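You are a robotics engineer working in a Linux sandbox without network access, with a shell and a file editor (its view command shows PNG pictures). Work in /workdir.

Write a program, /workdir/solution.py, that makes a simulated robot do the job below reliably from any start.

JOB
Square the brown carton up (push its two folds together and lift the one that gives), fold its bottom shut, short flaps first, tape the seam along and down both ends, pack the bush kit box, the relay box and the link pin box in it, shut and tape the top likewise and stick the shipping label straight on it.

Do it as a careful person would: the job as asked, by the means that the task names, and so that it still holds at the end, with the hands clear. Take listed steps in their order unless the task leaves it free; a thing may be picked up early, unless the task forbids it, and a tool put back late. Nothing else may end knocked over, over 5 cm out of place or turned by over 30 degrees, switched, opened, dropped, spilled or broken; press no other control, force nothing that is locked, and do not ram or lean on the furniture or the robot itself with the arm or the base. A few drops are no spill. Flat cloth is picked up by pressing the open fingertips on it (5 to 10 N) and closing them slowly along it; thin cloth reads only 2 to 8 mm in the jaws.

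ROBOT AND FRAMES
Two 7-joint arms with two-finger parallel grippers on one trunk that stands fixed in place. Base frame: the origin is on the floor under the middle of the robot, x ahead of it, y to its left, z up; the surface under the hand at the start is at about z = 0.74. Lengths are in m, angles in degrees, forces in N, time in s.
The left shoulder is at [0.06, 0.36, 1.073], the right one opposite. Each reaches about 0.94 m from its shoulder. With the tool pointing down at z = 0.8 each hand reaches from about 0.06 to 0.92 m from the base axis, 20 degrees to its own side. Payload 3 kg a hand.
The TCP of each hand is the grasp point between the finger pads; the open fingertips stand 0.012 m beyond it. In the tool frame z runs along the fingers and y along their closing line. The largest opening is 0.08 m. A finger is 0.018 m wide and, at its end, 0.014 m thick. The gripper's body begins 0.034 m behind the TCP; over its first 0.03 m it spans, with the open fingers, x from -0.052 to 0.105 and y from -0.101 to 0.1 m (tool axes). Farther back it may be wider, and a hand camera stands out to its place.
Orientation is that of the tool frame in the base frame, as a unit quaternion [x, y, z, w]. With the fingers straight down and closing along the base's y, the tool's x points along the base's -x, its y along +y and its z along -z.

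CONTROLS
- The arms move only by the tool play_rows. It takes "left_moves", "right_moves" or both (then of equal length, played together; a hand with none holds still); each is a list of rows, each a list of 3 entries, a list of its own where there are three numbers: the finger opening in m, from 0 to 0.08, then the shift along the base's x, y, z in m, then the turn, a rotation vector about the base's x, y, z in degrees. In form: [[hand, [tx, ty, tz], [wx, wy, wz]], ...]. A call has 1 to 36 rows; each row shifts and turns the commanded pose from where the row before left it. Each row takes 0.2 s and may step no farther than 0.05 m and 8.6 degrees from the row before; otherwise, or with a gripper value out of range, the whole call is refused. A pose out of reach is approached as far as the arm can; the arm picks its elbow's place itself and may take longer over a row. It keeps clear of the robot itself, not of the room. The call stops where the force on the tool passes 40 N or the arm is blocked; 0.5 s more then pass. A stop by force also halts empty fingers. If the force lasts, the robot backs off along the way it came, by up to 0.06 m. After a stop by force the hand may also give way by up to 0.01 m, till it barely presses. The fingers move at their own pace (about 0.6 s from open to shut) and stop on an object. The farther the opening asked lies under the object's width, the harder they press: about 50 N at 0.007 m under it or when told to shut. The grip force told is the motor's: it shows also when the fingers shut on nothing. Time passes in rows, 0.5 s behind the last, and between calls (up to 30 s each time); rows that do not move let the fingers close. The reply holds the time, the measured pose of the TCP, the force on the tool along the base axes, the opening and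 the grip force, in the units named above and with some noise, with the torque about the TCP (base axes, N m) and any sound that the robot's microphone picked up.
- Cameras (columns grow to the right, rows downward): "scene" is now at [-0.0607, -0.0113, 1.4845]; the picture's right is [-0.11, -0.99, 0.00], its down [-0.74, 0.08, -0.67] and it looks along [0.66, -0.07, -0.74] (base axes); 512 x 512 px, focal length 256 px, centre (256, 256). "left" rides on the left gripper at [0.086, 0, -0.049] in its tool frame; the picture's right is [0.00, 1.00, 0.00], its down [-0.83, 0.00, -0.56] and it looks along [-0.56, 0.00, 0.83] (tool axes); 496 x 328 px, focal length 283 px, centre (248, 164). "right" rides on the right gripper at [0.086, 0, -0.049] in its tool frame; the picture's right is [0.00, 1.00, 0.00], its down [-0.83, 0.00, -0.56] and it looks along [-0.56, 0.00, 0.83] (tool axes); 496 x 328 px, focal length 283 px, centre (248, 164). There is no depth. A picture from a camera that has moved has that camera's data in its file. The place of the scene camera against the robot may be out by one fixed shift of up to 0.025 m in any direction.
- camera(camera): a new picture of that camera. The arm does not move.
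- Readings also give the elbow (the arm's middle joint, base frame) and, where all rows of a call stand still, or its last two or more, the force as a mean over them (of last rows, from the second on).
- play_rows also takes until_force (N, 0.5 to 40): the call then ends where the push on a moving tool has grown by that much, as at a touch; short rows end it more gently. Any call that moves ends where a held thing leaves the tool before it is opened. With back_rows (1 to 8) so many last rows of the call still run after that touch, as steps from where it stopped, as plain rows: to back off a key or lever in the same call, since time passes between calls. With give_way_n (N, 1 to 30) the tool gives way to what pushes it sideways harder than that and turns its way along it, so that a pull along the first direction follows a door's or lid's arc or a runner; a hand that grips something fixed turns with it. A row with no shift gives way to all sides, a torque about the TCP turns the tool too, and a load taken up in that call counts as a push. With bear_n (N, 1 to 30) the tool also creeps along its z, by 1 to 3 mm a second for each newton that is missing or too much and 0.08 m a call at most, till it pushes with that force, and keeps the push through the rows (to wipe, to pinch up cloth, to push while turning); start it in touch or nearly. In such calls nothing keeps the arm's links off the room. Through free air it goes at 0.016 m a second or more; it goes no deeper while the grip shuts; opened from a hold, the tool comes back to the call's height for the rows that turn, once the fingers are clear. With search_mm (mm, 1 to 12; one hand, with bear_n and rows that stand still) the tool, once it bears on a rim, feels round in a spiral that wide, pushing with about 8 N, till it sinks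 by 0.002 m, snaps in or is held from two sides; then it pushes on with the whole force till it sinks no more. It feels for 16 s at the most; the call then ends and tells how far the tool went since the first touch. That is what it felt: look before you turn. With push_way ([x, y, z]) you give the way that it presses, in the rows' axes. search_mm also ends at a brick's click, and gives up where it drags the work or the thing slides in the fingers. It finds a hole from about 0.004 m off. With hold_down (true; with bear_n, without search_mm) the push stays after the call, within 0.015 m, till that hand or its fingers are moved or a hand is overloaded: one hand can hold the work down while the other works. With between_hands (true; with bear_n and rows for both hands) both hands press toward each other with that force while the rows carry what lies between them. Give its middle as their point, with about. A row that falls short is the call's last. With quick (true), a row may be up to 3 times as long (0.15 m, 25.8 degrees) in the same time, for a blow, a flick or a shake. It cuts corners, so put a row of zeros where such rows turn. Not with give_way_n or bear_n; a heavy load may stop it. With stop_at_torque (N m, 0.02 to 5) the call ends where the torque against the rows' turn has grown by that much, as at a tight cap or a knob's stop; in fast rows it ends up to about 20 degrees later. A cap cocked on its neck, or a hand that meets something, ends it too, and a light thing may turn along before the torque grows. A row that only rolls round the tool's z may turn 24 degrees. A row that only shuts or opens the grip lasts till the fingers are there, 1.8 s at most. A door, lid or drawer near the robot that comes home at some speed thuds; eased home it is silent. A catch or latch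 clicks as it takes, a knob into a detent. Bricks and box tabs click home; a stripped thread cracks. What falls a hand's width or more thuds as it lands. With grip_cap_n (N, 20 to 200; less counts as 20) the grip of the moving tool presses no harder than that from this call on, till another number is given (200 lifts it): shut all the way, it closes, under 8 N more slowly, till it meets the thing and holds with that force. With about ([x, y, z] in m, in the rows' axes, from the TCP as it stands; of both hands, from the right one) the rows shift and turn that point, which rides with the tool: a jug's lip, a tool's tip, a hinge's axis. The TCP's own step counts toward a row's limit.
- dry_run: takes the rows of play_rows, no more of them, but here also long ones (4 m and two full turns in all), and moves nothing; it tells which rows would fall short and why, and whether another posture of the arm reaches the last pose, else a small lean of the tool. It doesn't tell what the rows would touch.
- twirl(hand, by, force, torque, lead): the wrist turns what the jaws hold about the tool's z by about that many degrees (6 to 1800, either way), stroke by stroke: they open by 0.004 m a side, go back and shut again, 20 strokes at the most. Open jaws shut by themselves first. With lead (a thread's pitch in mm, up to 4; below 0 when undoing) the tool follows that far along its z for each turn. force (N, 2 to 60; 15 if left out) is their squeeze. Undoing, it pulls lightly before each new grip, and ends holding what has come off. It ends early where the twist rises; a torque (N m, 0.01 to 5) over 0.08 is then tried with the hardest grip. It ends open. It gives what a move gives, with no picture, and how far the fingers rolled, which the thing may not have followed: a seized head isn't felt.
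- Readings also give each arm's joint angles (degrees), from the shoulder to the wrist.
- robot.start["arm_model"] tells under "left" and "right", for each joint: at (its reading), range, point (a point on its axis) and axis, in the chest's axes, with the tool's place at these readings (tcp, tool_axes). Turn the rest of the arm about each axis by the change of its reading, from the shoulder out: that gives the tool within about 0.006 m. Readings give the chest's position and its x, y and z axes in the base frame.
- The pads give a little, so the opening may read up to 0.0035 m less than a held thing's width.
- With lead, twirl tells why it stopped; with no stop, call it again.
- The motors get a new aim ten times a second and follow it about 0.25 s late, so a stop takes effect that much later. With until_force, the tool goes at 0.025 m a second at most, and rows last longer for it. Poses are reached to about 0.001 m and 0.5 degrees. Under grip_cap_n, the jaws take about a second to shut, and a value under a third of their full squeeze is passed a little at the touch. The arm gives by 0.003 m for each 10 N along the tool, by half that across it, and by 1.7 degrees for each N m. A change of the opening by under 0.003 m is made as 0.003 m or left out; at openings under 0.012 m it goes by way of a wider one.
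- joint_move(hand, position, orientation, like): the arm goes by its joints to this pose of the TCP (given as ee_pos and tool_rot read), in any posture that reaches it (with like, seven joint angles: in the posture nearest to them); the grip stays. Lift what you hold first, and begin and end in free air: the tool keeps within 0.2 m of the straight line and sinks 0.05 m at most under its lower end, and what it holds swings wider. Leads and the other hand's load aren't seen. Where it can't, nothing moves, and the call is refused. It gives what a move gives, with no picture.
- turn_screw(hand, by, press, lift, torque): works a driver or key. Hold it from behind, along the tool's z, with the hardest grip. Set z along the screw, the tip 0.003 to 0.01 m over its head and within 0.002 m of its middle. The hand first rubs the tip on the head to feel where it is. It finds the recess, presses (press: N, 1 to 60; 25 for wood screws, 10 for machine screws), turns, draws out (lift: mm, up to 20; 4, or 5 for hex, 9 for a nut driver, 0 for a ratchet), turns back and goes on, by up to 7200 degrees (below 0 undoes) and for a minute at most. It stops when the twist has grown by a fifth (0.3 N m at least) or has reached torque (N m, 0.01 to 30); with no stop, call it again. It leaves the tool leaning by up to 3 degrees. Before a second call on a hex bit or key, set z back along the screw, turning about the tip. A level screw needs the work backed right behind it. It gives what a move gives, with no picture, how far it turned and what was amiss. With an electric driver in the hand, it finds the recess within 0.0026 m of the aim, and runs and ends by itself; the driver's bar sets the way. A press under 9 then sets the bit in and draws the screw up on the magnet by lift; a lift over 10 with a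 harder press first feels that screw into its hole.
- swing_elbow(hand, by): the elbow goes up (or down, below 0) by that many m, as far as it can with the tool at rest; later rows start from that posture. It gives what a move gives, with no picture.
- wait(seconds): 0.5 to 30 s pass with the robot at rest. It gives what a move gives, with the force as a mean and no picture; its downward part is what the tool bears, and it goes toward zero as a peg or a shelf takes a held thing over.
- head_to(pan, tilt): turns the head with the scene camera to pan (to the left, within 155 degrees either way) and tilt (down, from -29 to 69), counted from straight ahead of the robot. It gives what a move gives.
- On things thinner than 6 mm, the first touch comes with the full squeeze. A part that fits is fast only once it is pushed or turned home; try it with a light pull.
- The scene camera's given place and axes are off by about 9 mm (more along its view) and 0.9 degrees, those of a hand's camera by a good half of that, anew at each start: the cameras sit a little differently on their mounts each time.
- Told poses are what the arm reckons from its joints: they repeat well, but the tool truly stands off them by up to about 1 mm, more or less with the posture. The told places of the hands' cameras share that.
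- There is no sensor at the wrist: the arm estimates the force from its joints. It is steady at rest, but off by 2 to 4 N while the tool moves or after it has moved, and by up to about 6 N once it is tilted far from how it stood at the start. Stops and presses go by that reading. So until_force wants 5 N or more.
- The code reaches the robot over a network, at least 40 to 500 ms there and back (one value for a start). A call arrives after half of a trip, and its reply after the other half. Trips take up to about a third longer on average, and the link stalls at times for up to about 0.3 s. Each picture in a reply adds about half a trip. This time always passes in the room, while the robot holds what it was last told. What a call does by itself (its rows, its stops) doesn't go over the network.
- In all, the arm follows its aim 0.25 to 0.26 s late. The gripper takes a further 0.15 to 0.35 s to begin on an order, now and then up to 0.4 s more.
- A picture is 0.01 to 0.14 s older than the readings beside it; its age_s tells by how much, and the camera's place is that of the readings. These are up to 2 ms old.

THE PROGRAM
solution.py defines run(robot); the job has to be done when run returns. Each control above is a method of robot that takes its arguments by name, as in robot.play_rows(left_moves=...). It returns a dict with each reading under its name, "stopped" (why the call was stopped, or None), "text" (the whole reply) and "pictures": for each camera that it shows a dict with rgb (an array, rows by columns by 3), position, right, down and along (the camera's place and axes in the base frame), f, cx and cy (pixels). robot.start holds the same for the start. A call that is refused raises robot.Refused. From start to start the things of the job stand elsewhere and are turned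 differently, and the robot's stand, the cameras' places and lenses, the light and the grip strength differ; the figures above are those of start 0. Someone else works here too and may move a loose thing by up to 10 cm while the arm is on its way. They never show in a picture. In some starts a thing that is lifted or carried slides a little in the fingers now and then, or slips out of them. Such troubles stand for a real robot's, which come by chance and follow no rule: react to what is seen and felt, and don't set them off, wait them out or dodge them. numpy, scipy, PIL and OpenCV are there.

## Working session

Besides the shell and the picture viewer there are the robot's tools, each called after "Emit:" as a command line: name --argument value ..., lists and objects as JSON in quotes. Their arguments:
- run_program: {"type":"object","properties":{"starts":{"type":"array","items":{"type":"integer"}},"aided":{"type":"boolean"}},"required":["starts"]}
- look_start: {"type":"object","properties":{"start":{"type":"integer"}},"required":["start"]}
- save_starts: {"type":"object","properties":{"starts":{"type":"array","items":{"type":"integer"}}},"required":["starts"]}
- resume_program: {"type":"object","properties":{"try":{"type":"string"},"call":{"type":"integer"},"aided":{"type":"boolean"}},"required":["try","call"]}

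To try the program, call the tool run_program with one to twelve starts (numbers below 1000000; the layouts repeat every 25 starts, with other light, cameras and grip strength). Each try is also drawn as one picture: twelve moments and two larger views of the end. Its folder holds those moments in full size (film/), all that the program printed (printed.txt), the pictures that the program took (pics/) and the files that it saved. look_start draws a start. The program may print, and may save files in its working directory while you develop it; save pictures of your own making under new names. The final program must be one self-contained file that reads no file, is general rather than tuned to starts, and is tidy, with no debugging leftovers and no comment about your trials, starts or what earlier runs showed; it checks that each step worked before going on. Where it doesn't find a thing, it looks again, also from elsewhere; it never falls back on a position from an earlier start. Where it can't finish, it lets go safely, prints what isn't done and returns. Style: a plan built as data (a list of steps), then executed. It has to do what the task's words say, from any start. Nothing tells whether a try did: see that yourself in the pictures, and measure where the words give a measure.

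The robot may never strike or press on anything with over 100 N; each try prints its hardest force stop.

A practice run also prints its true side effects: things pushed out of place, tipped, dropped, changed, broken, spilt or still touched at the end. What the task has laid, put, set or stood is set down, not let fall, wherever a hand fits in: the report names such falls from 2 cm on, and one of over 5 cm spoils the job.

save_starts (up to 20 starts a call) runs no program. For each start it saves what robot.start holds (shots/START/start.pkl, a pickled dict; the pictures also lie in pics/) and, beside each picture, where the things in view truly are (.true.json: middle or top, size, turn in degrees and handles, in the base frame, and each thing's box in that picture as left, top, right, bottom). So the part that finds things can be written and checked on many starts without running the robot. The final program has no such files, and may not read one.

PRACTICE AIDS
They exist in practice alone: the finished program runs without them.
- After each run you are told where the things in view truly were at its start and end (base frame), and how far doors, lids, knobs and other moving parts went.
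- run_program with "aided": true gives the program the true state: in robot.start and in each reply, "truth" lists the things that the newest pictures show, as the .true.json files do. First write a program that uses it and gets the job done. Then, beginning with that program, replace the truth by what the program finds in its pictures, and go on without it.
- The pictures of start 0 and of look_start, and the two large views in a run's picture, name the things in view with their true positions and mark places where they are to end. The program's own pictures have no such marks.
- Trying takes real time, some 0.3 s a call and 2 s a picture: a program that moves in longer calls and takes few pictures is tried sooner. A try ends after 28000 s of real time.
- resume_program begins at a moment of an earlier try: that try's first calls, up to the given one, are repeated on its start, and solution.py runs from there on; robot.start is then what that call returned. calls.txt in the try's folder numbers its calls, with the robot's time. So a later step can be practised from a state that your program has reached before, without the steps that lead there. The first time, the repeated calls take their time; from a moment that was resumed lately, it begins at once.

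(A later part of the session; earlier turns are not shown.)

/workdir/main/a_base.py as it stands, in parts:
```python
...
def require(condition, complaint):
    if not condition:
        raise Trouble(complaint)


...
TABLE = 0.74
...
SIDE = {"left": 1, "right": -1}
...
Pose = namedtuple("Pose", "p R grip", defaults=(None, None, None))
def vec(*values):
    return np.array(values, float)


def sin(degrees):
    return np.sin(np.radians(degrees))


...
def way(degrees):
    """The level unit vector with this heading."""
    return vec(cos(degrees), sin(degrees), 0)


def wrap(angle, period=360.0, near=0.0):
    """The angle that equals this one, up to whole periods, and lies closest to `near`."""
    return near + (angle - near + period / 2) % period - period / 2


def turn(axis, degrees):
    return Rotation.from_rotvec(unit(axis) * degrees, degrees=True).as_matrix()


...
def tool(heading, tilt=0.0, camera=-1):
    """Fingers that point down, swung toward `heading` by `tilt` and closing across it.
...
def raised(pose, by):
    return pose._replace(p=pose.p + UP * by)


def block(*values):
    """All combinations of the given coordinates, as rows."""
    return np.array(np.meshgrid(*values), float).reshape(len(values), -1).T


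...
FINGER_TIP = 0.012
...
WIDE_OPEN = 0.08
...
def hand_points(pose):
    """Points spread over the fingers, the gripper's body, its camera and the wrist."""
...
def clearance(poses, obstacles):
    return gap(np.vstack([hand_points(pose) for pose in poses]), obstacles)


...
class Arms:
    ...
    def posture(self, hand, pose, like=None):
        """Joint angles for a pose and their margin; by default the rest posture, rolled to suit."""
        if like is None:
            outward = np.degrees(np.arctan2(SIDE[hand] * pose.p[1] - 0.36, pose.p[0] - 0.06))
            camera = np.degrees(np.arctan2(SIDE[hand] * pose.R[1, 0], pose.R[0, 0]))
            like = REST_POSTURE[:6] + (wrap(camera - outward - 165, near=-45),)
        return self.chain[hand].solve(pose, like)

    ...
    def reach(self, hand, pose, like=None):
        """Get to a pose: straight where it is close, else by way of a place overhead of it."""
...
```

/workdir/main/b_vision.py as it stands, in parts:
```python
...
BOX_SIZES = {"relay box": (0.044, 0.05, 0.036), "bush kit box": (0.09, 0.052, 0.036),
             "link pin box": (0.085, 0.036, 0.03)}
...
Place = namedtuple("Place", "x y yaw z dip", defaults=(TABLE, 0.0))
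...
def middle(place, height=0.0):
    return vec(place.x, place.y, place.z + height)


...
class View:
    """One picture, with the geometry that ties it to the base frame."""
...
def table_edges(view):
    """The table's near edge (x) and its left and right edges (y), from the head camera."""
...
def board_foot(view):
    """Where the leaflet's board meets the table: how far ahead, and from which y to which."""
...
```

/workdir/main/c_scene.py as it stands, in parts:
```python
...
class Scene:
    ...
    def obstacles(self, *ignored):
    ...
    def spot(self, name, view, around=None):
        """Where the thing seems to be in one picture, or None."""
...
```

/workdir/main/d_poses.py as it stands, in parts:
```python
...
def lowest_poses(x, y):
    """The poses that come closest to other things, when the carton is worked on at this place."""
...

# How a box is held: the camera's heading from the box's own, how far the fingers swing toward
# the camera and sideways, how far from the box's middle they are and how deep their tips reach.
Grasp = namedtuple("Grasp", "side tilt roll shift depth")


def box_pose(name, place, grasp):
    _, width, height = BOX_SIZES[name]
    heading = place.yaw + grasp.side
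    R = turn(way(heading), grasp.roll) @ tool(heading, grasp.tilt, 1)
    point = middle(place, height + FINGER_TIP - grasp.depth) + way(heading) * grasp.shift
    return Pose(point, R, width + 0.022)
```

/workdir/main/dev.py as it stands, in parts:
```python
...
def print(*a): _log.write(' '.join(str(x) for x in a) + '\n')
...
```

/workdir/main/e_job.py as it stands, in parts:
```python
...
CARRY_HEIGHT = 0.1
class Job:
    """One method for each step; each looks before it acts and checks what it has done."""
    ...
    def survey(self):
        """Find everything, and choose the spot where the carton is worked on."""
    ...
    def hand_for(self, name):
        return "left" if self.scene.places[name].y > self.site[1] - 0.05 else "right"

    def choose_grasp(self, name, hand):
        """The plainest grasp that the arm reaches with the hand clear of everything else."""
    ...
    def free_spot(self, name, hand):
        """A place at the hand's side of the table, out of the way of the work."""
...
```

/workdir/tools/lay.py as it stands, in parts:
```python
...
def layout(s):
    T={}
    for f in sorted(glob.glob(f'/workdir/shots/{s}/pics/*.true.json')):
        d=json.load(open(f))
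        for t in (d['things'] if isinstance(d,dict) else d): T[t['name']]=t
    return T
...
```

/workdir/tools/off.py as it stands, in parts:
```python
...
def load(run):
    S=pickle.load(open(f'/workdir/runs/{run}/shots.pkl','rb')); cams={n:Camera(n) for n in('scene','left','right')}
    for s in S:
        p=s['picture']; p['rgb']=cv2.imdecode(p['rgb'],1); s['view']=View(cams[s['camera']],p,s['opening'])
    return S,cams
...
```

```bash
cd /workdir && cat main/e_job.py main/dev.py tools/B tools/plan_test.py
```

```text
# ---------------------------------------------------------------------------------------------
# The steps of the job
# ---------------------------------------------------------------------------------------------

BOX_GRIP = 25
FLAP_GRIP = 50
GUN_GRIP_FORCE = 200
CARRY_HEIGHT = 0.1


class Job:
    """One method for each step; each looks before it acts and checks what it has done."""

    def __init__(self, robot):
        self.arms = Arms(robot)
        self.scene = Scene(self.arms)
        self.site = None
        self.put_back = {}

    # ----- Making room ---------------------------------------------------------------------------

    def survey(self):
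        """Find everything, and choose the spot where the carton is worked on."""
        scene = self.scene
        scene.survey()
        fixed = scene.obstacles("flat carton", *BOX_SIZES)
        nearest = max(scene.near + 0.1, 0.63)
        sites = block(nearest + np.arange(5) * 0.01, np.arange(-0.04, 0.13, 0.01), (TABLE,))
        self.site = max(sites, key=lambda site: min(clearance(lowest_poses(*site[:2]), fixed), 0.02)
                        - 0.1 * np.hypot(site[0] - 0.67, site[1] - 0.04))

    def hand_for(self, name):
        return "left" if self.scene.places[name].y > self.site[1] - 0.05 else "right"

    def choose_grasp(self, name, hand):
        """The plainest grasp that the arm reaches with the hand clear of everything else."""
        place, obstacles = self.scene.places[name], self.scene.obstacles(name)
        ranked = []
        for side, tilt, roll, shift, depth in block((0, 180), (0, -20, 20, -35, 35), (0, -18, 18),
                                                    (0, -0.22, 0.22), (0.022, 0.016)):
            grasp = Grasp(side, tilt, roll, shift * BOX_SIZES[name][0], depth)
            pose = box_pose(name, place, grasp)
            swing = abs(wrap(SIDE[hand] * (place.yaw + side) - 115))
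            room = min(clearance([pose, raised(pose, 0.04)], obstacles),
                       hand_points(pose)[:, 2].min() - TABLE + 0.005, 0.01)
            cost = (swing / 60 + abs(tilt) / 15 + abs(roll) / 4 + abs(shift) * 4 - depth * 200
                    - room * 1500)
            if swing < 135 and room > 0:
                ranked.append((cost, grasp, pose))
        for _, grasp, pose in sorted(ranked, key=lambda entry: entry[0]):
            if all(self.arms.posture(hand, raised(pose, up))[1] > 8 for up in (0, CARRY_HEIGHT)):
                return grasp
        raise Trouble(f"there is no room to take the {name}")

    def free_spot(self, name, hand):
        """A place at the hand's side of the table, out of the way of the work."""
        scene, side = self.scene, SIDE[hand]
        obstacles = scene.obstacles(name)

        def merit(place):
            if not scene.on_table(place.x, place.y, 0.06):
                return -9
            hands = [box_pose(name, place, grasp) for grasp in
                     (Grasp(0, 0, 0, 0, 0.022), PACKING[name][0]._replace(side=180))]
            room = min(clearance(hands, obstacles), gap(rim_of(name, place), obstacles) - 0.03)
            return (8 * min(room, 0.02) + min(abs(place.y - self.site[1]), 0.54)
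                    - 0.3 * abs(place.x - 0.66) - 0.05 * abs(place.y))

        spots = block(np.arange(0.58, 0.82, 0.02), side * np.arange(0.3, 0.69, 0.015))
        return max((Place(x, y, 90 * side) for x, y in spots), key=merit)

    def pick_up(self, hand, pose, width, force, like=None):
        """Go down round a thing, feeling for anything in the way, and grip it."""
        arms = self.arms
        arms.reach(hand, raised(pose, 0.055), like)
        require(not arms.go(hand, pose, step=0.01, until_force=9), "the fingers met something")
        self.put_back[hand] = pose
        require(abs(arms.grasp(hand, force) - width) < 0.012, "the grip is not as expected")

    def set_down(self, hand, pose, step=0.005):
        """Lower what the hand holds until it is borne, and let go; gives how high that was."""
        arms = self.arms
        arms.go(hand, raised(pose, -0.006)._replace(grip=None), step=step, until_force=6)
        return arms.measured(hand).p[2] - pose.p[2]

    def let_go(self, hand, wider=0.022, up=0.07):
        arms = self.arms
        arms.go(hand, Pose(grip=min(arms.opening(hand) + wider, WIDE_OPEN)))
        self.put_back.pop(hand, None)
        arms.go(hand, raised(arms.aim[hand], up), step=0.025)

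    def set_aside(self, name):
        """Move a box to the side, turned the way in which it will go into the carton."""
        arms, scene = self.arms, self.scene
        if name not in scene.places:
            scene.places[name] = scene.search(name)
        hand = self.hand_for(name)
        arms.rest(*(other for other in HANDS if other != hand))
        scene.inspect(name, hand, scene.places[name].yaw + self.choose_grasp(name, hand).side)
        place, grasp, spot = scene.places[name], self.choose_grasp(name, hand), None
        spot = self.free_spot(name, hand)
        taking = box_pose(name, place, grasp)
        self.pick_up(hand, taking, BOX_SIZES[name][1], BOX_GRIP)
        setting = box_pose(name, spot, grasp._replace(side=0, roll=grasp.roll / 2))
        lifted = raised(taking, CARRY_HEIGHT)
        drawn = lifted._replace(p=np.minimum(lifted.p, (0.8, 9, 9)))
        arms.go(hand, *(pose._replace(grip=None) for pose in (
            lifted, drawn, raised(setting, CARRY_HEIGHT), raised(setting, 0.02))), step=0.03)
        self.put_back[hand] = setting
        require(arms.opening(hand) > 0.02, f"the {name} has slipped out")
        self.set_down(hand, setting)
        scene.places[name] = spot
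        self.let_go(hand)

    # ----- Squaring the carton up ----------------------------------------------------------------

    def opening_room(self, flat, obstacles):
        return clearance([opening_pose(flat, hand, stage) for hand in HANDS
                          for stage in OPENING[:1] + OPENING[6::2]], obstacles)

    def straighten_flat(self):
        """Slide the flat carton, under two fingertips, to where both folds can be got at."""
        arms, scene = self.arms, self.scene
        obstacles = scene.obstacles("flat carton")
        for _ in range(4):
            arms.rest("right")
            flat = scene.inspect("flat carton", "left")
            lying = min(gap(rim_of("flat carton", flat), obstacles), 0.01)

            def way_to(goal):
                return [Place(*values) for values in np.linspace(flat[:3], goal[:3], 7)[1:]]

            def merit(goal):
                rims = np.vstack([rim_of("flat carton", place) for place in way_to(goal)])
                return (min(self.opening_room(goal, obstacles), 0.015)
                        + min(gap(rims, obstacles) - lying, 0)
                        - 0.05 * np.hypot(goal.x - self.site[0] - 0.02, goal.y - self.site[1] + 0.04))

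            spots = block(self.site[0] + np.arange(-0.01, 0.06, 0.02), np.arange(-0.1, 0.16, 0.015))
            goal = max((Place(x, y, -90) for x, y in spots), key=merit)
            if abs(flat.yaw + 90) < 5 and merit(flat) > merit(goal) - 0.003:
                return

            def pressing(place, height):
                point = middle(place, height) - way(place.yaw) * 0.165
                return fingertips_at(point, tool(place.yaw), 0.07)

            arms.reach("left", pressing(flat, 0.03))
            arms.go("left", pressing(flat, 0.004), step=0.005, until_force=12)
            height = arms.aim["left"].p[2] - FINGER_TIP - TABLE
            arms.go("left", *(pressing(place, height) for place in way_to(goal)), step=0.01, spin=3)
            arms.go("left", pressing(goal, 0.06))
            scene.places["flat carton"] = goal
        raise Trouble("the flat carton does not slide into place")

    def square_up(self):
        """Push the folds together, follow the one that rises, and stand the carton bottom up."""
        arms, scene = self.arms, self.scene
        flat = scene.places["flat carton"]
        for hand in HANDS:
            arms.travel(hand, opening_pose(flat, hand, OPENING[0]))
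        arms.both(lambda hand: [raised(opening_pose(flat, hand, OPENING[0]), 0.03)])
        require(not arms.both(lambda hand: [opening_pose(flat, hand, OPENING[0])], step=0.01,
                              until_force=12), "the fingers met something")
        arms.both(lambda hand: [opening_pose(flat, hand, stage) for stage in OPENING[1:]], least=4)
        holds = dict(arms.aim)
        centre = (holds["left"].p + holds["right"].p) / 2
        along = way(flat.yaw)

        def carried(hand, point, roll, apart=0.0):
            frame = turn(along, -roll)
            R = tool(flat.yaw + 90 - 90 * SIDE[hand], 80 + 10 * min(roll / 45, 1))
            offset = frame @ (holds[hand].p - centre) - along * SIDE[hand] * apart
            return Pose(point + offset, frame @ R)

        standing = self.site + UP * 0.133
        high = vec(*standing[:2], centre[2] + 0.06)
        arms.both(lambda hand: [carried(hand, centre + UP * 0.06, 0),
                                carried(hand, (centre + UP * 0.06 + high) / 2, 45),
                                carried(hand, high, 90), carried(hand, standing + UP * 0.012, 90)],
                  spin=6)
        arms.both(lambda hand: [carried(hand, standing, 90)], step=0.004)
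        arms.both(lambda hand: [carried(hand, standing, 90, 0.1)], step=0.01)
        del scene.places["flat carton"]
        scene.carton = Carton(*self.site[:2], flat.yaw + 146, HINGES["bottom"], 9)
        carton = scene.inspect_carton()
        require(abs(carton.skew) < 20, "the carton is not square")

    # ----- Folding -------------------------------------------------------------------------------

    def swivel(self, yaw):
        """Pinch the upright long flap and slide the carton round until its seam has this heading.

        The flap that is pinched is the one on the right of the seam.
        """
        arms, scene = self.arms, self.scene

        def pinching(carton):
            point = middle(carton, 0.054) + way(carton.yaw - 90 - carton.skew) * 0.0765
            return Pose(point, tool(carton.yaw, 0, 1))

        for _ in range(3):
            carton = scene.carton
            goal = carton._replace(x=self.site[0], y=self.site[1], yaw=yaw)
            if np.linalg.norm(middle(carton) - middle(goal)) < 0.015 and abs(carton.yaw - yaw) < 6:
                return
            arms.rest("right")
            arms.reach("left", raised(pinching(carton), 0.06)._replace(grip=0.05))
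            arms.go("left", pinching(carton), step=0.02)
            require(0.001 < arms.grasp("left", FLAP_GRIP) < 0.008, "the flap is not in the fingers")
            arms.go("left", *(raised(pinching(Carton(*values)), 0.001)
                              for values in np.linspace(carton, goal, 10)[1:]))
            self.let_go("left", 0.04)
            scene.inspect_carton(x=goal.x, y=goal.y, yaw=yaw)
        raise Trouble("the carton does not slide into place")

    def fold_short_flaps(self):
        """Press both short flaps down from the ends, and fold one long flap over them."""
        arms, scene = self.arms, self.scene
        carton = scene.carton
        inner = 0.058 - np.clip(-FLAP * sin(carton.left) - 0.008, 0, 0.013)

        def level(height, depth):
            return (inner, height), (inner - 0.081, height + 0.047), depth

        def folding(angle, height=0.005, depth=0.024):
            return (inner, height), (0.058 * sin(angle) - 0.011 * cos(angle),
                                     0.058 * cos(angle) + 0.011 * sin(angle)), depth

        def through(*stages, **options):
            arms.both(lambda hand: [end_on_pose(carton, hand, *stage) for stage in stages],
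                      **options)

        for hand in HANDS:
            arms.travel(hand, end_on_pose(carton, hand, *level(0.13, -0.06)),
                        POSTURES["end on"][hand])
        through(level(0.13, -0.06), level(0.055, -0.025), step=0.03)
        through(level(0.05, 0.012), level(0.032, 0.024), level(0.005, 0.024), step=0.008, ramp=True)
        through(*(folding(angle) for angle in (0, 20, 40, 55, 65, 65, 40, 15)), folding(15, 0.022),
                step=0.008, spin=2, ramp=True)
        through(folding(15, 0.022, -0.05), step=0.02)
        carton = scene.inspect_carton(left=28, right=0, short=65)
        require(carton.left > 12 and carton.short > 50, "the short flaps have sprung back")

    def fold_long_flaps(self):
        arms, scene = self.arms, self.scene
        carton = scene.carton
        for hand in HANDS:
            start = flap_pose(carton, hand, -20)
            arms.travel(hand, start._replace(p=start.p + way(carton.yaw + 90) * 0.06 * SIDE[hand]),
                        POSTURES["long flaps"][hand])
        arms.both(lambda hand: [raised(flap_pose(carton, hand, -30), 0.05),
                                flap_pose(carton, hand, -20)])
        stages = {"left": (28, 42, 55, 72, 92, 92), "right": (0, 25, 50, 72, 92, 92)}
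        arms.both(lambda hand: [flap_pose(carton, hand, angle, np.interp(angle, (45, 70), (0.06, 0.05)))
                                for angle in stages[hand]], step=0.01)
        arms.both(lambda hand: [raised(arms.aim[hand], 0.08)], step=0.02)
        carton = scene.inspect_carton(left=42, right=42, short=75)
        require(min(carton.left, carton.right) > 25, "the long flaps have sprung back")

    def recover(self):
        """Set down whatever is held, and bring both hands to rest."""
        arms = self.arms
        for hand in HANDS:
            if hand in self.put_back:
                self.let_go(hand)
        arms.rest(*HANDS)


# For each box: how it is held, how far across the carton its middle goes, and what lies under it.
PACKING = {"relay box": (Grasp(0, 30, 0, -0.018, 0.013), 0.0505, 0.0),
           "bush kit box": (Grasp(0, 30, 0, -0.002, 0.013), 0.026, 0.0),
           "link pin box": (Grasp(0, 0, 0, 0, 0.013), -0.02, 0.036)}


# ---------------------------------------------------------------------------------------------
# The plan
# ---------------------------------------------------------------------------------------------

Step = namedtuple("Step", "goal action arguments", defaults=((),))

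PLAN = [
    Step("find the things", Job.survey),
    *(Step(f"set the {name} aside", Job.set_aside, (name,)) for name in BOX_SIZES),
    Step("lay the flat carton straight", Job.straighten_flat),
    Step("square the carton up", Job.square_up),
    Step("turn the carton's ends to the hands", Job.swivel, (90,)),
    Step("fold the short bottom flaps", Job.fold_short_flaps),
    Step("turn the carton for taping", Job.swivel, (TAPING,)),
    Step("fold the long bottom flaps", Job.fold_long_flaps),
]


# ======================= development harness (not part of the final program) ==================
import pickle, time, base64, traceback, zlib
_log = open('log.txt', 'w', buffering=1)
def print(*a): _log.write(' '.join(str(x) for x in a) + '\n')
def r3(v, k=3): return str(np.round(np.asarray(v, float), k).tolist()).replace(' ', '')
def ri(v): return str(np.round(np.asarray(v, float)).astype(int).tolist()).replace(' ', '')
SHOTS = []
class Spy:
    def __init__(s, robot, n=0):
        s.robot = robot; s.start = robot.start; s.Refused = robot.Refused; s.n = n; s.truth = {}; s.last = dict(robot.start); s.verbose = False
    def __getattr__(s, name):
        if name.startswith('__'): raise AttributeError(name)
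        def call(**kw):
            try: rep = getattr(s.robot, name)(**kw)
            except s.Refused as e:
                print('   REFUSED', name, str(e)[:80]); raise
            finally: s.n += 1
            s.last.update(rep)
            if name == 'camera':
                t = rep.get('truth') or []; t = t['things'] if isinstance(t, dict) else t
                s.truth.update({x['name']: x for x in t}); c = kw['camera']; p = dict(rep['pictures'][c])
                p['rgb'] = cv2.imencode('.png', p['rgb'])[1]
                SHOTS.append(dict(n=s.n, camera=c, picture=p, opening=rep.get(c + '_grip_width'), truth={x['name']: x for x in t}, step=STEP[0], hand=[s.last.get(c + k) for k in ('_ee_pos', '_tool_rot')]))
            snd = [l[7:].strip() for l in rep['text'].split('\n') if l.startswith('heard')]
            if snd and (s.verbose or not all(x == 'rip' for x in snd)): print('   #%d heard' % s.n, *snd)
            if rep['stopped'] and 'as was asked' not in rep['stopped']: print('   #%d STOP' % s.n, rep['stopped'][:90], ri(s.last['left_wrist_force']), ri(s.last['right_wrist_force']))
            for k in rep:
                if 'out of reach' in k: print('   #%d FAR' % s.n, k[:5], str(rep[k])[:60], ri(s.last[k.split()[0] + '_joint angles']))
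            if s.verbose and name != 'camera': print('   #%d' % s.n, name[:4], *['%s %s F%s g%.3f q%s' % (h[0], r3(s.last[h + '_ee_pos']), ri(s.last[h + '_wrist_force']), s.last[h + '_grip_width'], ri(s.last[h + '_joint angles'])) for h in HANDS if h + '_moves' in kw or kw.get('hand') == h])
            return rep
        return call
STEP = ['']; SPY = [None]
def true_place(name):
    T = SPY[0].truth
    if name == 'flat carton':
        t = T.get('brown carton inside')
        if t: u, a = way(t['yaw']), way(t['yaw'] + 90); p = vec(*t['top']) + 0.075 * u + 0.045 * a; return p[0], p[1], t['yaw']
    t = T.get({'tape gun': 'red tape gun', 'label': 'shipping label'}.get(name, name))
    if t and 'centre' in t: return t['centre'][0], t['centre'][1], t['yaw'] + 90 * (name in ('label', 'relay box'))
def true_carton():
    T = SPY[0].truth; o = []
    t = T.get('brown carton inside')
    if t: o.append('%s %d' % (r3(t['top']), t['yaw']))
    for k in ('bottom', 'top'):
        o.append(k[0] + ':' + ','.join('%d' % T[n]['now'] if n in T else '-' for n in ('brown carton %s %s flap' % (w, k) for w in ('front', 'back', 'left', 'right'))))
    if 'brown carton left wall' in T: o.append('w%d' % T['brown carton left wall']['now'])
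    return ' '.join(o)
_fit = fit
def fit(views, thing, guess, doubt, **kw):
    place, share = _fit(views, thing, guess, doubt, **kw)
    name = next((n for n, t in THINGS.items() if t is thing), '?'); t = true_place(name) if SPY[0] else None
    if name == 'carton': print('   fit carton', r3(place[:2], 4), '%.1f z%.3f' % place[2:4], ri(place[4:]), 'q%.2f' % share, '| true', true_carton())
    else: print('   fit', name, r3(place[:2]), '%.1f' % place.yaw, 'q%.2f' % share, 'err %.1f %.1f %.1f' % ((place.x - t[0]) * 1e3, (place.y - t[1]) * 1e3, wrap(place.yaw - t[2], thing.period)) if t else '')
    return place, share
def save_shots(): pickle.dump(SHOTS, open('shots.pkl', 'wb'))

def pack_state(job):
    sc = job.scene
    return dict(aim={h: tuple(p) for h, p in job.arms.aim.items()}, job={k: v for k, v in vars(job).items() if k not in ('arms', 'scene', 'put_back')},
                scene={k: v for k, v in vars(sc).items() if k not in ('arms', 'cameras', 'views', 'places', 'carton')}, places={k: tuple(v) for k, v in sc.places.items()},
                carton=sc.carton and tuple(sc.carton), cams={k: (c.mount, c.table) for k, c in sc.cameras.items()})
def unpack_state(job, st):
    sc = job.scene; job.arms.aim = {h: Pose(*p) for h, p in st['aim'].items()}; vars(job).update(st['job']); vars(sc).update(st['scene'])
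    sc.places = {k: Place(*v) for k, v in st['places'].items()}; sc.carton = st['carton'] and Carton(*st['carton'])
    for k, (m, t) in st['cams'].items(): sc.cameras[k].mount, sc.cameras[k].table = m, t
def run(robot):
    st = pickle.loads(base64.b64decode(STATE)) if STATE else None
    SPY[0] = robot = Spy(robot, st['n'] if st else 0); job = Job(robot); t0 = time.time()
    if st: unpack_state(job, st)
    try:
        for i, step in enumerate(PLAN):
            if i < (st['step'] if st else 0) or i in SKIP: continue
            if i > LAST: break
            pickle.dump({**pack_state(job), 'n': robot.n, 'step': i}, open('state%d.pkl' % i, 'wb')); STEP[0] = step.goal; robot.verbose = i in VERBOSE
            print('[%d] %s #%d t%.0f real %.0f' % (i, step.goal, robot.n, robot.last['clock'], time.time() - t0))
            for attempt in range(TRIES):
                try: step.action(job, *step.arguments); break
                except Trouble as e:
                    print('   TROUBLE #%d' % robot.n, e, '@', ','.join('%s:%d' % (f.name, f.lineno) for f in traceback.extract_tb(e.__traceback__)[1:3]))
                    if attempt == TRIES - 1: raise SystemExit
                    job.recover()
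            if i == 0: print('   site', r3(job.site[:2]), 'table', r3([job.scene.near, job.scene.left, job.scene.right]), r3(job.scene.board))
        else: print('DONE')
        pickle.dump({**pack_state(job), 'n': robot.n, 'step': i + (i <= LAST)}, open('state%d.pkl' % (i + (i <= LAST)), 'wb'))
    except SystemExit: pass
    except Exception: print(traceback.format_exc()[-700:])
    print('end #%d t%.0f real %.0f' % (robot.n, robot.last['clock'], time.time() - t0)); save_shots()
#!/usr/bin/env python
"""B [last=N] [v=1,2] [tries=N] [from=RUN:STEP] [skip=..] [extra=file]: builds the development solution.py"""
import sys,base64,pickle,ast,glob
o=dict(a.split('=') for a in sys.argv[1:]); st=None
if 'from' in o:
    r,k=o['from'].split(':'); d=glob.glob(f'/workdir/runs/{r}*')[0]; raw=open(f'{d}/state{k}.pkl','rb').read(); st=base64.b64encode(raw)
    print('resume',d.split('/')[-1],'call',pickle.loads(raw)['n'],'| calls.txt:',open(d+'/calls.txt').read().strip().split('\n')[-1][:60])
src=''.join(open(f'/workdir/main/{f}.py').read() for f in('a_base','b_vision','c_scene','d_poses','e_job','dev'))
src+=f"\nSTATE={st!r}\nLAST={o.get('last',99)}\nVERBOSE=[{o.get('v','')}]\nSKIP=[{o.get('skip','')}]\nTRIES={o.get('tries',1)}\n"+(open(o['extra']).read() if 'extra' in o else '')
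ast.parse(src); open('/workdir/solution.py','w').write(src)
"""Checks the layout planning on the 25 layouts, from their true places."""
import sys,pickle,time; sys.path.insert(0,'/workdir/tools'); from lay import layout
exec(''.join(open(f'/workdir/main/{f}.py').read() for f in('a_base','b_vision','c_scene','d_poses','e_job')))
def r3(v,k=2): return str(np.round(np.asarray(v,float),k).tolist()).replace(' ','')
for s in range(25):
    T=layout(s); st=pickle.load(open(f'/workdir/shots/{s}/start.pkl','rb')); R=type('R',(),{'start':st}); j=Job(R); sc=j.scene; t0=time.time()
    v=View(sc.cameras['scene'],st['pictures']['scene']); b=sc.spot('bush kit box',v); d=np.array(b[:2])-T['bush kit box']['centre'][:2]
    e=table_edges(v); sc.near,sc.left,sc.right=e[0]-d[0],e[1]-d[1],e[2]-d[1]; f=board_foot(v); sc.board=(min(f[0],1.08)-d[0],f[1],f[2])
    for n in BOX_SIZES: t=T[n]; sc.places[n]=Place(*t['centre'][:2],t['yaw']+90*(n=='relay box'))
    t=T.get('red tape gun'); sc.places['tape gun']=Place(*t['centre'][:2],t['yaw']) if t else Place(.78,sc.left-.26,0)
    t=T['shipping label']; sc.places['label']=Place(*t['centre'][:2],wrap(t['yaw']+90,180),.815)
    t=T['brown carton inside']; p=vec(*t['top'])+.075*way(t['yaw'])+.045*way(t['yaw']+90); sc.places['flat carton']=Place(p[0],p[1],t['yaw'])
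    sc.survey=lambda:0; j.survey(); fx=sc.obstacles('flat carton',*BOX_SIZES); o=[r3(j.site[:2]),'%d'%(1e3*clearance(lowest_poses(*j.site[:2]),fx))]
    for n in BOX_SIZES:
        h=j.hand_for(n)
        try: g=j.choose_grasp(n,h); o.append('%s%s'%(h[0],('t%d r%d s%d d%d'%(g.tilt,g.roll,g.shift*1e3,g.depth*1e3)).replace('t0 ','').replace('r0 ','').replace('s0 ','').replace('d22','')))
        except Trouble as e: o.append('NONE')
        p=sc.places[n]=j.free_spot(n,h); o.append(r3(p[:2])+'%d'%(1e3*gap(rim_of(n,p),sc.obstacles(n))))
    print(s,*o,'%.1fs'%(time.time()-t0))
```

```bash
cd /workdir && cat tools/lay.py tools/off.py tools/tile.py tools/L tools/M && ls runs | tail -5 && ls shots/4 shots/4/pics && python tools/plan_test.py
```

```text
import json,glob,numpy as np
def layout(s):
    T={}
    for f in sorted(glob.glob(f'/workdir/shots/{s}/pics/*.true.json')):
        d=json.load(open(f))
        for t in (d['things'] if isinstance(d,dict) else d): T[t['name']]=t
    return T
if __name__=='__main__':
  for s in range(25):
    T=layout(s); o=[]
    for n in('relay box','link pin box','bush kit box','red tape gun','shipping label','carton leaflet'):
        t=T.get(n)
        if t: c=t['centre']; o.append('%.2f,%.2f,%d'%(c[0],c[1],(t['yaw']+90*(n=='shipping label')+90)%180-90)+('!%.2f'%np.hypot(c[0]-.06,abs(c[1])-.36) if 'box' in n and np.hypot(c[0]-.06,abs(c[1])-.36)>.77 else ''))
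        else: o.append('-')
    print(s,' '.join(o))
import pickle,sys,os,numpy as np
exec(open('/workdir/main/a_base.py').read()+open('/workdir/main/b_vision.py').read()+open('/workdir/main/c_scene.py').read())
def r3(v,k=3): return str(np.round(np.asarray(v,float),k).tolist()).replace(' ','')
def load(run):
    S=pickle.load(open(f'/workdir/runs/{run}/shots.pkl','rb')); cams={n:Camera(n) for n in('scene','left','right')}
    for s in S:
        p=s['picture']; p['rgb']=cv2.imdecode(p['rgb'],1); s['view']=View(cams[s['camera']],p,s['opening'])
    return S,cams
def overlay(s,parts,k=2,col=(255,0,255),im=None):
    v=s['view']; im=cv2.resize(s['picture']['rgb'],None,fx=k,fy=k,interpolation=cv2.INTER_CUBIC) if im is None else im
    w,n=v.outline(parts)
    for p in (w@v.project(np.vstack(parts))+.5)*k-.5: cv2.circle(im,tuple((p*16).round().astype(int).tolist()),12,col,-1,cv2.LINE_AA,4)
    return im
def save(ims,cols,name='/workdir/view/a.png'):
    h=max(i.shape[0] for i in ims); w=max(i.shape[1] for i in ims); ims=[np.pad(i,((0,h-i.shape[0]),(0,w-i.shape[1]),(0,0))) for i in ims]; ims+=[ims[0]*0]*(-len(ims)%cols)
    cv2.imwrite(name,np.vstack([np.hstack(ims[i:i+cols]) for i in range(0,len(ims),cols)])[...,::-1])
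import sys
from PIL import Image
# tile.py out cols scale rot files...
out,cols,sc,ro=sys.argv[1],int(sys.argv[2]),float(sys.argv[3]),int(sys.argv[4])
ims=[Image.open(f).convert('RGB').rotate(ro,expand=True) for f in sys.argv[5:]]
ims=[i.resize((int(i.width*sc),int(i.height*sc)),Image.LANCZOS) for i in ims]
W=max(i.width for i in ims);H=max(i.height for i in ims)
m=Image.new('RGB',(W*cols,H*((len(ims)+cols-1)//cols)))
for k,i in enumerate(ims): m.paste(i,((k%cols)*W,(k//cols)*H))
m.save(out)
#!/bin/bash
d=$(ls -d /workdir/runs/*/ | tail -1); echo $d; cut -c1-${W:-230} $d/log.txt | tail -${1:-60}
#!/bin/bash
W=400 /workdir/tools/L ${1:-80} | sed 's/; red tape.*//' | awk '/^SOUND/{printf "(%s) ",$0; next}1' | sed "s/SOUND \['heard: //g; s/'\]//g"; d=$(ls -d /workdir/runs/*/ | tail -1); tail -1 $d/calls.txt
054_start2
055_start12
055_start19
055_start3
055_start8
shots/4:
pics
start.pkl

shots/4/pics:
000_left.json
000_left.png
000_left.true.json
000_right.json
000_right.png
000_right.true.json
000_scene.json
000_scene.png
000_scene.true.json
0 [0.68,0.04] 17 l [0.66,0.59]157 r [0.66,-0.51]246 ld16 [0.76,0.59]57 3.1s
1 [0.67,0.08] 19 l [0.66,0.63]116 rs19  [0.66,-0.47]133 lt-20 s18  [0.76,0.65]57 3.0s
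2 [0.67,0.03] 22 l [0.66,0.54]135 r [0.66,-0.51]146 l [0.76,0.54]57 3.4s
3 [0.66,0.02] 17 l [0.66,0.51]142 r [0.66,-0.53]77 lr18 d16 [0.76,0.51]57 3.2s
4 [0.66,0.04] 20 l [0.66,0.59]87 rr18 d16 [0.66,-0.51]138 NONE [0.76,0.65]57 3.6s
5 [0.67,0.02] 22 l [0.66,0.54]126 rt35 s-19  [0.66,-0.53]183 ls-18  [0.76,0.54]57 3.5s
6 [0.65,0.04] 23 l [0.66,0.57]179 r [0.66,-0.51]168 NONE [0.76,0.57]57 3.8s
7 [0.67,0.04] 39 l [0.66,0.57]167 r [0.66,-0.51]188 l [0.76,0.57]57 3.2s
8 [0.64,-0.02] 13 ls-9 d16 [0.66,0.53]157 r [0.66,-0.57]102 ld16 [0.76,0.53]57 3.3s
9 [0.65,0.01] 22 l [0.66,0.5]136 rt-20 s19  [0.66,-0.57]82 l [0.76,0.5]57 3.3s
10 [0.65,0.04] 26 l [0.66,0.59]59 r [0.66,-0.51]266 l [0.76,0.65]57 3.6s
11 [0.67,0.04] 20 l [0.66,0.59]151 r [0.66,-0.51]207 ld16 [0.76,0.59]57 3.5s
12 [0.64,0.09] 18 ld16 [0.66,0.62]197 rr18 d16 [0.66,-0.48]63 l [0.76,0.62]57 3.8s
13 [0.66,0.05] 21 ls-9  [0.66,0.6]99 rr18 d16 [0.66,-0.5]180 l [0.76,0.65]57 3.5s
14 [0.63,0.08] 19 l [0.66,0.63]134 rs19 d16 [0.66,-0.47]88 ls18  [0.76,0.65]57 3.8s
15 [0.66,0.05] 20 l [0.66,0.6]151 r [0.66,-0.5]221 ls18  [0.76,0.6]57 3.3s
16 [0.66,0.04] 23 ls9  [0.66,0.59]131 r [0.66,-0.51]180 lt-20 s-18  [0.76,0.59]57 3.5s
17 [0.63,0.04] 15 l [0.66,0.59]135 r [0.66,-0.51]159 lt-20 s18 d16 [0.76,0.59]57 3.3s
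18 [0.67,0.12] 12 l [0.66,0.66]132 NONE [0.66,-0.42]68 l [0.76,0.66]57 3.8s
19 [0.63,0.08] 20 l [0.66,0.63]88 rt-20 s19  [0.66,-0.47]94 l [0.76,0.68]57 3.5s
20 [0.64,0.04] 19 NONE [0.66,0.6]84 r [0.66,-0.51]280 l [0.76,0.68]57 4.6s
21 [0.63,-0.04] 24 l [0.66,0.5]148 rr18 d16 [0.66,-0.59]118 ld16 [0.76,0.5]57 3.9s
22 [0.64,0.04] 23 l [0.66,0.59]141 r [0.66,-0.51]155 ld16 [0.76,0.59]57 3.8s
23 [0.63,0.04] -12 l [0.66,0.6]85 rs19  [0.66,-0.51]234 lt35 s18 d16 [0.76,0.68]57 3.6s
24 [0.63,0.04] 23 l [0.66,0.59]52 r [0.66,-0.51]288 ld16 [0.76,0.66]57 3.8s
```

```bash
cd /workdir && python tools/lay.py && python tools/tile.py view/a.png 3 1.0 0 shots/{4,6,18,20,23,19}/pics/000_scene.png
```

```text
0 0.65,0.24,52 0.82,0.27,-10 0.81,-0.33,5 0.82,0.40,-4 0.93,-0.28,19 -
1 0.68,0.29,-75 0.92,0.28,4!0.86 0.68,-0.26,34 - 0.80,-0.26,10 -
2 0.59,0.19,64 0.70,0.19,19 0.64,-0.34,31 - 0.82,-0.31,-27 -
3 0.59,0.15,56 0.80,0.14,-1!0.78 0.62,-0.41,39 0.78,0.30,13 0.76,-0.36,-17 -
4 0.57,0.24,89 0.90,0.13,-82!0.87 0.67,-0.24,60 - 0.80,-0.29,20 -
5 0.68,0.20,-86 0.77,0.19,25 0.72,-0.38,-42 0.76,0.34,11 0.85,-0.29,-22 -
6 0.76,0.19,26 0.89,0.07,-82!0.88 0.62,-0.33,-90 0.80,0.34,-4 0.87,-0.23,25 -
7 0.66,0.20,73 0.78,0.20,21 0.74,-0.32,-16 0.84,0.36,-10 0.89,-0.31,-30 -
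8 0.59,0.12,-84 0.78,0.16,-8 0.67,-0.48,71 0.71,0.28,10 0.80,-0.40,-22 -
9 0.59,0.05,12 0.70,0.07,-28 0.68,-0.53,-90 - 0.82,-0.48,0 -
10 0.55,0.26,-89 0.85,0.27,-7!0.80 0.65,-0.24,79 0.72,0.44,4 0.88,-0.20,22 -
11 0.58,0.20,-32 0.75,0.21,-11 0.70,-0.33,-84 0.74,0.35,-4 0.88,-0.24,-26 -
12 0.83,0.23,-79!0.78 0.65,0.23,-30 0.58,-0.31,-69 0.81,0.37,-1 0.71,-0.31,13 -
13 0.82,0.28,-20 0.70,0.28,19 0.72,-0.30,-69 - 0.84,-0.26,-16 -
14 0.64,0.27,87 0.84,0.29,3!0.79 0.63,-0.22,0 0.80,0.46,-8 0.75,-0.28,19 -
15 0.59,0.30,-57 0.75,0.31,-20 0.63,-0.26,77 0.83,0.43,4 0.88,-0.23,-15 -
16 0.58,0.17,-7 0.81,0.23,-13 0.73,-0.39,-83 - 0.84,-0.27,-20 -
17 0.61,0.21,-13 0.73,0.24,6 0.61,-0.27,42 0.73,0.37,-3 0.84,-0.30,-14 -
18 0.59,0.28,27 0.80,0.28,-6 0.62,-0.25,-70 0.77,0.46,-5 0.71,-0.25,-2 -
19 0.72,0.25,14 0.55,0.26,-90 0.62,-0.31,74 - 0.76,-0.28,-16 -
20 0.92,0.15,-22!0.89 0.62,0.32,56 0.70,-0.30,22 - 0.87,-0.14,-31 -
21 0.64,0.15,82 0.78,0.12,13 0.66,-0.36,-88 0.74,0.27,10 0.80,-0.39,0 -
22 0.60,0.19,-74 0.82,0.22,-1!0.78 0.72,-0.43,-54 0.73,0.36,13 0.88,-0.31,-26 -
23 0.56,0.20,-71 0.65,0.28,1 0.70,-0.28,-24 - 0.82,-0.20,-23 -
24 0.61,0.34,-81 0.82,0.31,-25 0.62,-0.25,80 0.74,0.46,2 0.87,-0.17,-27 -
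```

View /workdir/view/a.png

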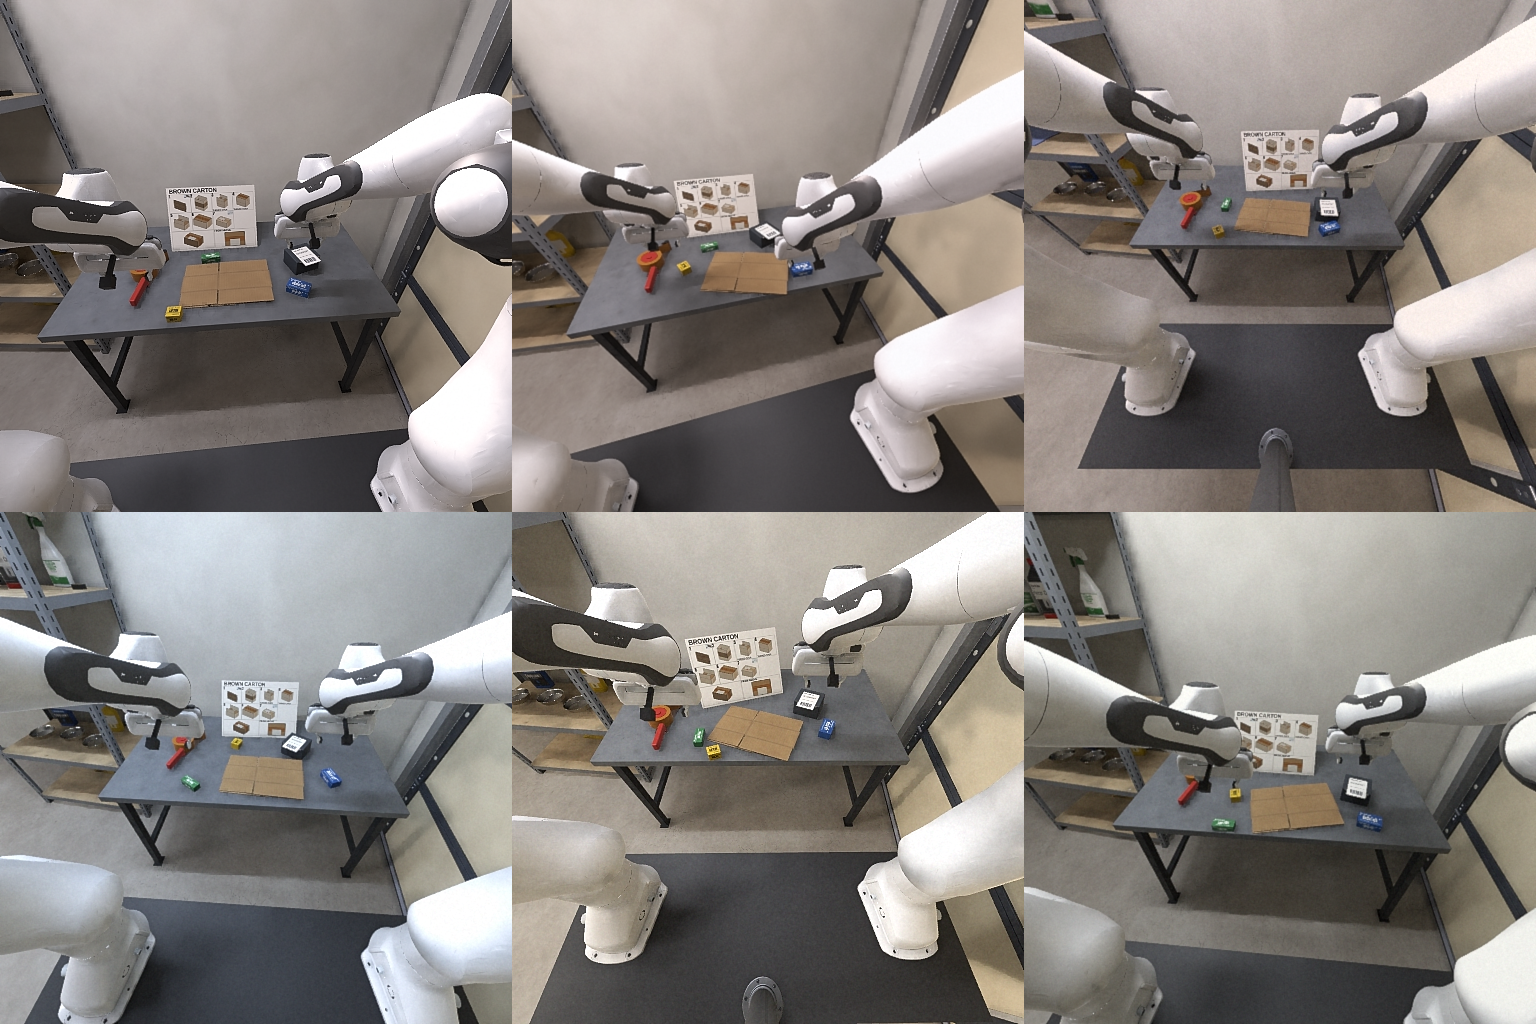

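```bash
cd /workdir && cat > tools/plan_lib.py <<'E'
import sys,pickle,time; sys.path.insert(0,'/workdir/tools'); from lay import layout
exec(''.join(open(f'/workdir/main/{f}.py').read() for f in('a_base','b_vision','c_scene','d_poses','e_job')))
def r3(v,k=2): return str(np.round(np.asarray(v,float),k).tolist()).replace(' ','')
def make(s):
    T=layout(s); st=pickle.load(open(f'/workdir/shots/{s}/start.pkl','rb')); R=type('R',(),{'start':st}); j=Job(R); sc=j.scene
    v=View(sc.cameras['scene'],st['pictures']['scene']); b=sc.spot('bush kit box',v); d=np.array(b[:2])-T['bush kit box']['centre'][:2]
    e=table_edges(v); sc.near,sc.left,sc.right=e[0]-d[0],e[1]-d[1],e[2]-d[1]; f=board_foot(v); sc.board=(min(f[0],1.08)-d[0],f[1],f[2])
    for n in BOX_SIZES: t=T[n]; sc.places[n]=Place(*t['centre'][:2],t['yaw']+90*(n=='relay box'))
    t=T.get('red tape gun'); sc.places['tape gun']=Place(*t['centre'][:2],t['yaw']) if t else Place(.78,sc.left-.26,0)
    t=T['shipping label']; sc.places['label']=Place(*t['centre'][:2],wrap(t['yaw']+90,180),.815)
    t=T['brown carton inside']; p=vec(*t['top'])+.075*way(t['yaw'])+.045*way(t['yaw']+90); sc.places['flat carton']=Place(p[0],p[1],t['yaw'])
    sc.survey=lambda:0; j.survey(); return j
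E
cat > /tmp/d1.py <<'E'
exec(open('/workdir/tools/plan_lib.py').read())
for s,name in ((4,'link pin box'),(6,'link pin box'),(20,'relay box'),(18,'bush kit box')):
    j=make(s); sc=j.scene; hand=j.hand_for(name); place=sc.places[name]; print(s,r3(place[:3]),'board',r3(sc.board),'flat',r3(sc.places['flat carton'][:3]),'label',r3(sc.places['label'][:3]))
    ob=sc.obstacles(name); res=[]
    for side,tilt,roll,shift,depth in block((0,180),(0,-20,20,-35,35,-50,50),(0,-12,12,-18,18,-25,25),(0,-.22,.22,-.35,.35),(.022,.016,.012)):
        g=Grasp(side,tilt,roll,shift*BOX_SIZES[name][0],depth); pose=box_pose(name,place,g)
        c=clearance([pose,raised(pose,.04)],ob); t=hand_points(pose)[:,2].min()-TABLE
        if min(c,t)<-.004: continue
        res.append((min(c,t+.005),c,t,g,pose))
    res.sort(key=lambda r:-r[0]); n=0
    for m,c,t,g,pose in res:
        q,mg=j.arms.posture(hand,pose)
        if mg>3:
            print('   c%.3f t%.3f'%(c,t),r3(g,3),'m%d'%mg,r3(q,0),'swing %d'%abs(wrap(SIDE[hand]*(place.yaw+g.side)-115))); n+=1
            if n>4: break
E
python /tmp/d1.py
```

```text
4 [0.9,0.13,98.0] board [0.99,-0.11,0.36] flat [0.74,0.05,-90.0] label [0.8,-0.29,20.0]
6 [0.89,0.07,-82.0] board [1.04,-0.17,0.19] flat [0.68,-0.09,-108.0] label [0.87,-0.23,25.0]
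   c0.026 t0.003 [180.0,-20.0,-18.0,0.03,0.012] m14 [12.0,85.0,12.0,32.0,3.0,40.0,-76.0] swing 17
   c0.026 t0.003 [0.0,20.0,18.0,-0.03,0.012] m14 [12.0,85.0,11.0,32.0,3.0,40.0,104.0] swing 163
   c0.018 t0.002 [0.0,35.0,18.0,-0.019,0.012] m11 [8.0,87.0,21.0,32.0,16.0,38.0,86.0] swing 163
   c0.017 t0.002 [0.0,35.0,18.0,-0.03,0.012] m15 [6.0,83.0,21.0,39.0,17.0,35.0,84.0] swing 163
   c0.009 t-0.001 [0.0,50.0,18.0,-0.03,0.012] m9 [4.0,90.0,27.0,29.0,32.0,43.0,68.0] swing 163
20 [0.92,0.15,68.0] board [1.04,-0.16,0.3] flat [0.71,0.0,-94.0] label [0.87,-0.14,-31.0]
18 [0.62,-0.25,-70.0] board [0.96,-0.23,0.22] flat [0.73,0.02,-98.0] label [0.71,-0.25,-2.0]
   c0.001 t-0.003 [0.0,-20.0,25.0,-0.032,0.016] m35 [-23.0,40.0,38.0,126.0,59.0,3.0,-169.0] swing 45
   c0.001 t0.001 [0.0,-20.0,25.0,-0.032,0.012] m36 [-22.0,39.0,37.0,126.0,60.0,4.0,-169.0] swing 45
   c-0.001 t-0.002 [0.0,-35.0,25.0,-0.032,0.012] m31 [-12.0,36.0,21.0,122.0,69.0,31.0,-177.0] swing 45
   c-0.002 t0.003 [0.0,-20.0,18.0,-0.032,0.016] m44 [-12.0,36.0,26.0,126.0,47.0,12.0,-150.0] swing 45
   c-0.002 t0.007 [0.0,-20.0,18.0,-0.032,0.012] m45 [-12.0,35.0,26.0,126.0,47.0,12.0,-150.0] swing 45
```

```bash
cd /workdir && python - <<'E'
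import re
p='main/d_poses.py'; s=open(p).read()
i=s.index('# How a box is held')
s=s[:i]+'''# How a box is held: the camera's heading from the box's own, how far the fingers swing toward
# the camera and sideways, how far along the box they are and how deep their tips reach.
Grasp = namedtuple("Grasp", "side tilt roll shift depth")


def box_pose(name, place, grasp):
    length, width, height = BOX_SIZES[name]
    heading, skew = place.yaw + grasp.side, wrap(grasp.side, 90)
    span = width if abs(wrap(grasp.side, 180)) < 45 else length
    R = turn(way(heading), grasp.roll) @ tool(heading, grasp.tilt, 1)
    point = middle(place, height + FINGER_TIP - grasp.depth) + way(heading - skew) * grasp.shift
    return Pose(point, R, min(span + 0.022 + 0.03 * abs(sin(skew)), WIDE_OPEN))


def box_grasps(name, place, hand):
    """The ways to take a box, each with a measure of how awkward it is; the plainest first."""
    length = BOX_SIZES[name][0]
    found = []
    for side, skew, tilt, roll, shift, depth in block(
            range(0, 360, 90 if length < 0.06 else 180), (0, -25, 25), (0, -20, 20, -35, 35, 48),
            (0, -15, 15), (0, -0.2, 0.2, -0.33, 0.33), (0.022, 0.016)):
        swing = abs(wrap(SIDE[hand] * (place.yaw + side + skew) - 115))
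        if swing < 150 and abs(shift) * length < length / 2 - 0.012:
            cost = (swing / 60 + side % 180 / 30 + abs(skew) / 6 + abs(tilt) / 15 + abs(roll) / 4
                    + abs(shift) * 6 - depth * 200)
            found.append((cost, Grasp(side + skew, tilt, roll, shift * length, depth)))
    return sorted(found)
'''
open(p,'w').write(s)
p='main/e_job.py'; s=open(p).read()
i=s.index('    def choose_grasp'); j=s.index('    def free_spot')
s=s[:i]+'''    def choose_grasp(self, name, hand):
        """The plainest grasp that the arm reaches with the hand clear of everything else."""
        place, obstacles = self.scene.places[name], self.scene.obstacles(name)
        best, least = None, np.inf
        for cost, grasp in box_grasps(name, place, hand):
            if cost > least:
                break
            pose = box_pose(name, place, grasp)
            room = min(clearance([pose, raised(pose, 0.04)], obstacles),
                       hand_points(pose)[:, 2].min() - TABLE + 0.005, 0.01)
            cost += (0.01 - room) * 1500
            if room > 0 and cost < least and all(self.arms.posture(hand, raised(pose, up))[1] > 6
                                                 for up in (0, CARRY_HEIGHT)):
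                best, least = grasp, cost
        require(best is not None, f"there is no room to take the {name}")
        return best

'''+s[j:]
open(p,'w').write(s)
E
cat > tools/plan_test.py <<'E'
"""Checks the layout planning on the 25 layouts, from their true places."""
exec(open('/workdir/tools/plan_lib.py').read())
for s in map(int,sys.argv[1:]) if sys.argv[1:] else range(25):
    t0=time.time(); j=make(s); sc=j.scene; fx=sc.obstacles('flat carton',*BOX_SIZES); o=[r3(j.site[:2]),'%d'%(1e3*clearance(lowest_poses(*j.site[:2]),fx))]
    for n in BOX_SIZES:
        h=j.hand_for(n)
        try: g=j.choose_grasp(n,h); o.append('%s%s'%(h[0],('k%d t%d r%d s%d d%d'%(wrap(g.side,180),g.tilt,g.roll,g.shift*1e3,g.depth*1e3)).replace('k0 ','').replace('t0 ','').replace('r0 ','').replace('s0 ','').replace('d22',''))+'c%d'%(1e3*min(.02,clearance([box_pose(n,sc.places[n],g)],sc.obstacles(n)))))
        except Trouble as e: o.append('NONE')
        p=sc.places[n]=j.free_spot(n,h)
    print(s,*o,'%.1fs'%(time.time()-t0))
E
python tools/plan_test.py
```

```text
0 [0.68,0.04] 17 lc9 rc17 lr-15 d16c20 2.9s
1 [0.67,0.08] 19 lc20 rs18 c13 lt-20 s17 c14 2.7s
2 [0.67,0.03] 22 lc20 rc20 lc17 2.8s
3 [0.66,0.02] 17 lc18 rc20 lr15 s-17 d16c10 3.5s
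4 [0.66,0.04] 20 lc20 rr15 d16c14 NONE 4.2s
5 [0.67,0.02] 22 lc10 rt48 c11 ls-17 c13 2.4s
6 [0.65,0.04] 23 lc20 rc20 lk25 t-20 r-15 s28 d16c9 6.0s
7 [0.67,0.04] 39 lc20 rc15 lc20 2.3s
8 [0.64,-0.02] 13 lk-90 c20 rc20 lr-15 d16c20 3.1s
9 [0.65,0.01] 22 lc14 rs29 c10 lc20 2.4s
10 [0.65,0.04] 26 lc20 rc20 lc8 2.6s
11 [0.67,0.04] 20 lc20 rc20 lr-15 d16c20 3.3s
12 [0.64,0.09] 18 ld16c10 rt35 s-29 c12 lc14 2.9s
13 [0.66,0.05] 21 ld16c14 rr15 d16c9 lc20 3.2s
14 [0.63,0.08] 19 lc11 rs18 d16c8 ls17 c10 2.8s
15 [0.66,0.05] 20 lc18 rc20 ls17 c12 2.5s
16 [0.66,0.04] 23 ls8 c10 rc19 lt-20 s-17 c9 2.8s
17 [0.63,0.04] 15 lc20 rc19 lk25 t20 c13 3.6s
18 [0.67,0.12] 12 lc20 rk25 t35 s-29 c8 lc10 4.5s
19 [0.63,0.08] 20 lc20 rs29 c12 lc20 2.9s
20 [0.64,0.04] 19 lk-90 t35 s-8 c14 rc20 lc20 5.9s
21 [0.63,-0.04] 24 lc11 rr15 d16c15 ld16c1 5.1s
22 [0.64,0.04] 23 lc18 rc20 lk25 t-20 c14 3.5s
23 [0.63,0.04] -12 lc20 rs18 c19 ls28 c11 3.0s
24 [0.63,0.04] 23 lc18 rc20 lk-25 s-28 c12 3.2s
```

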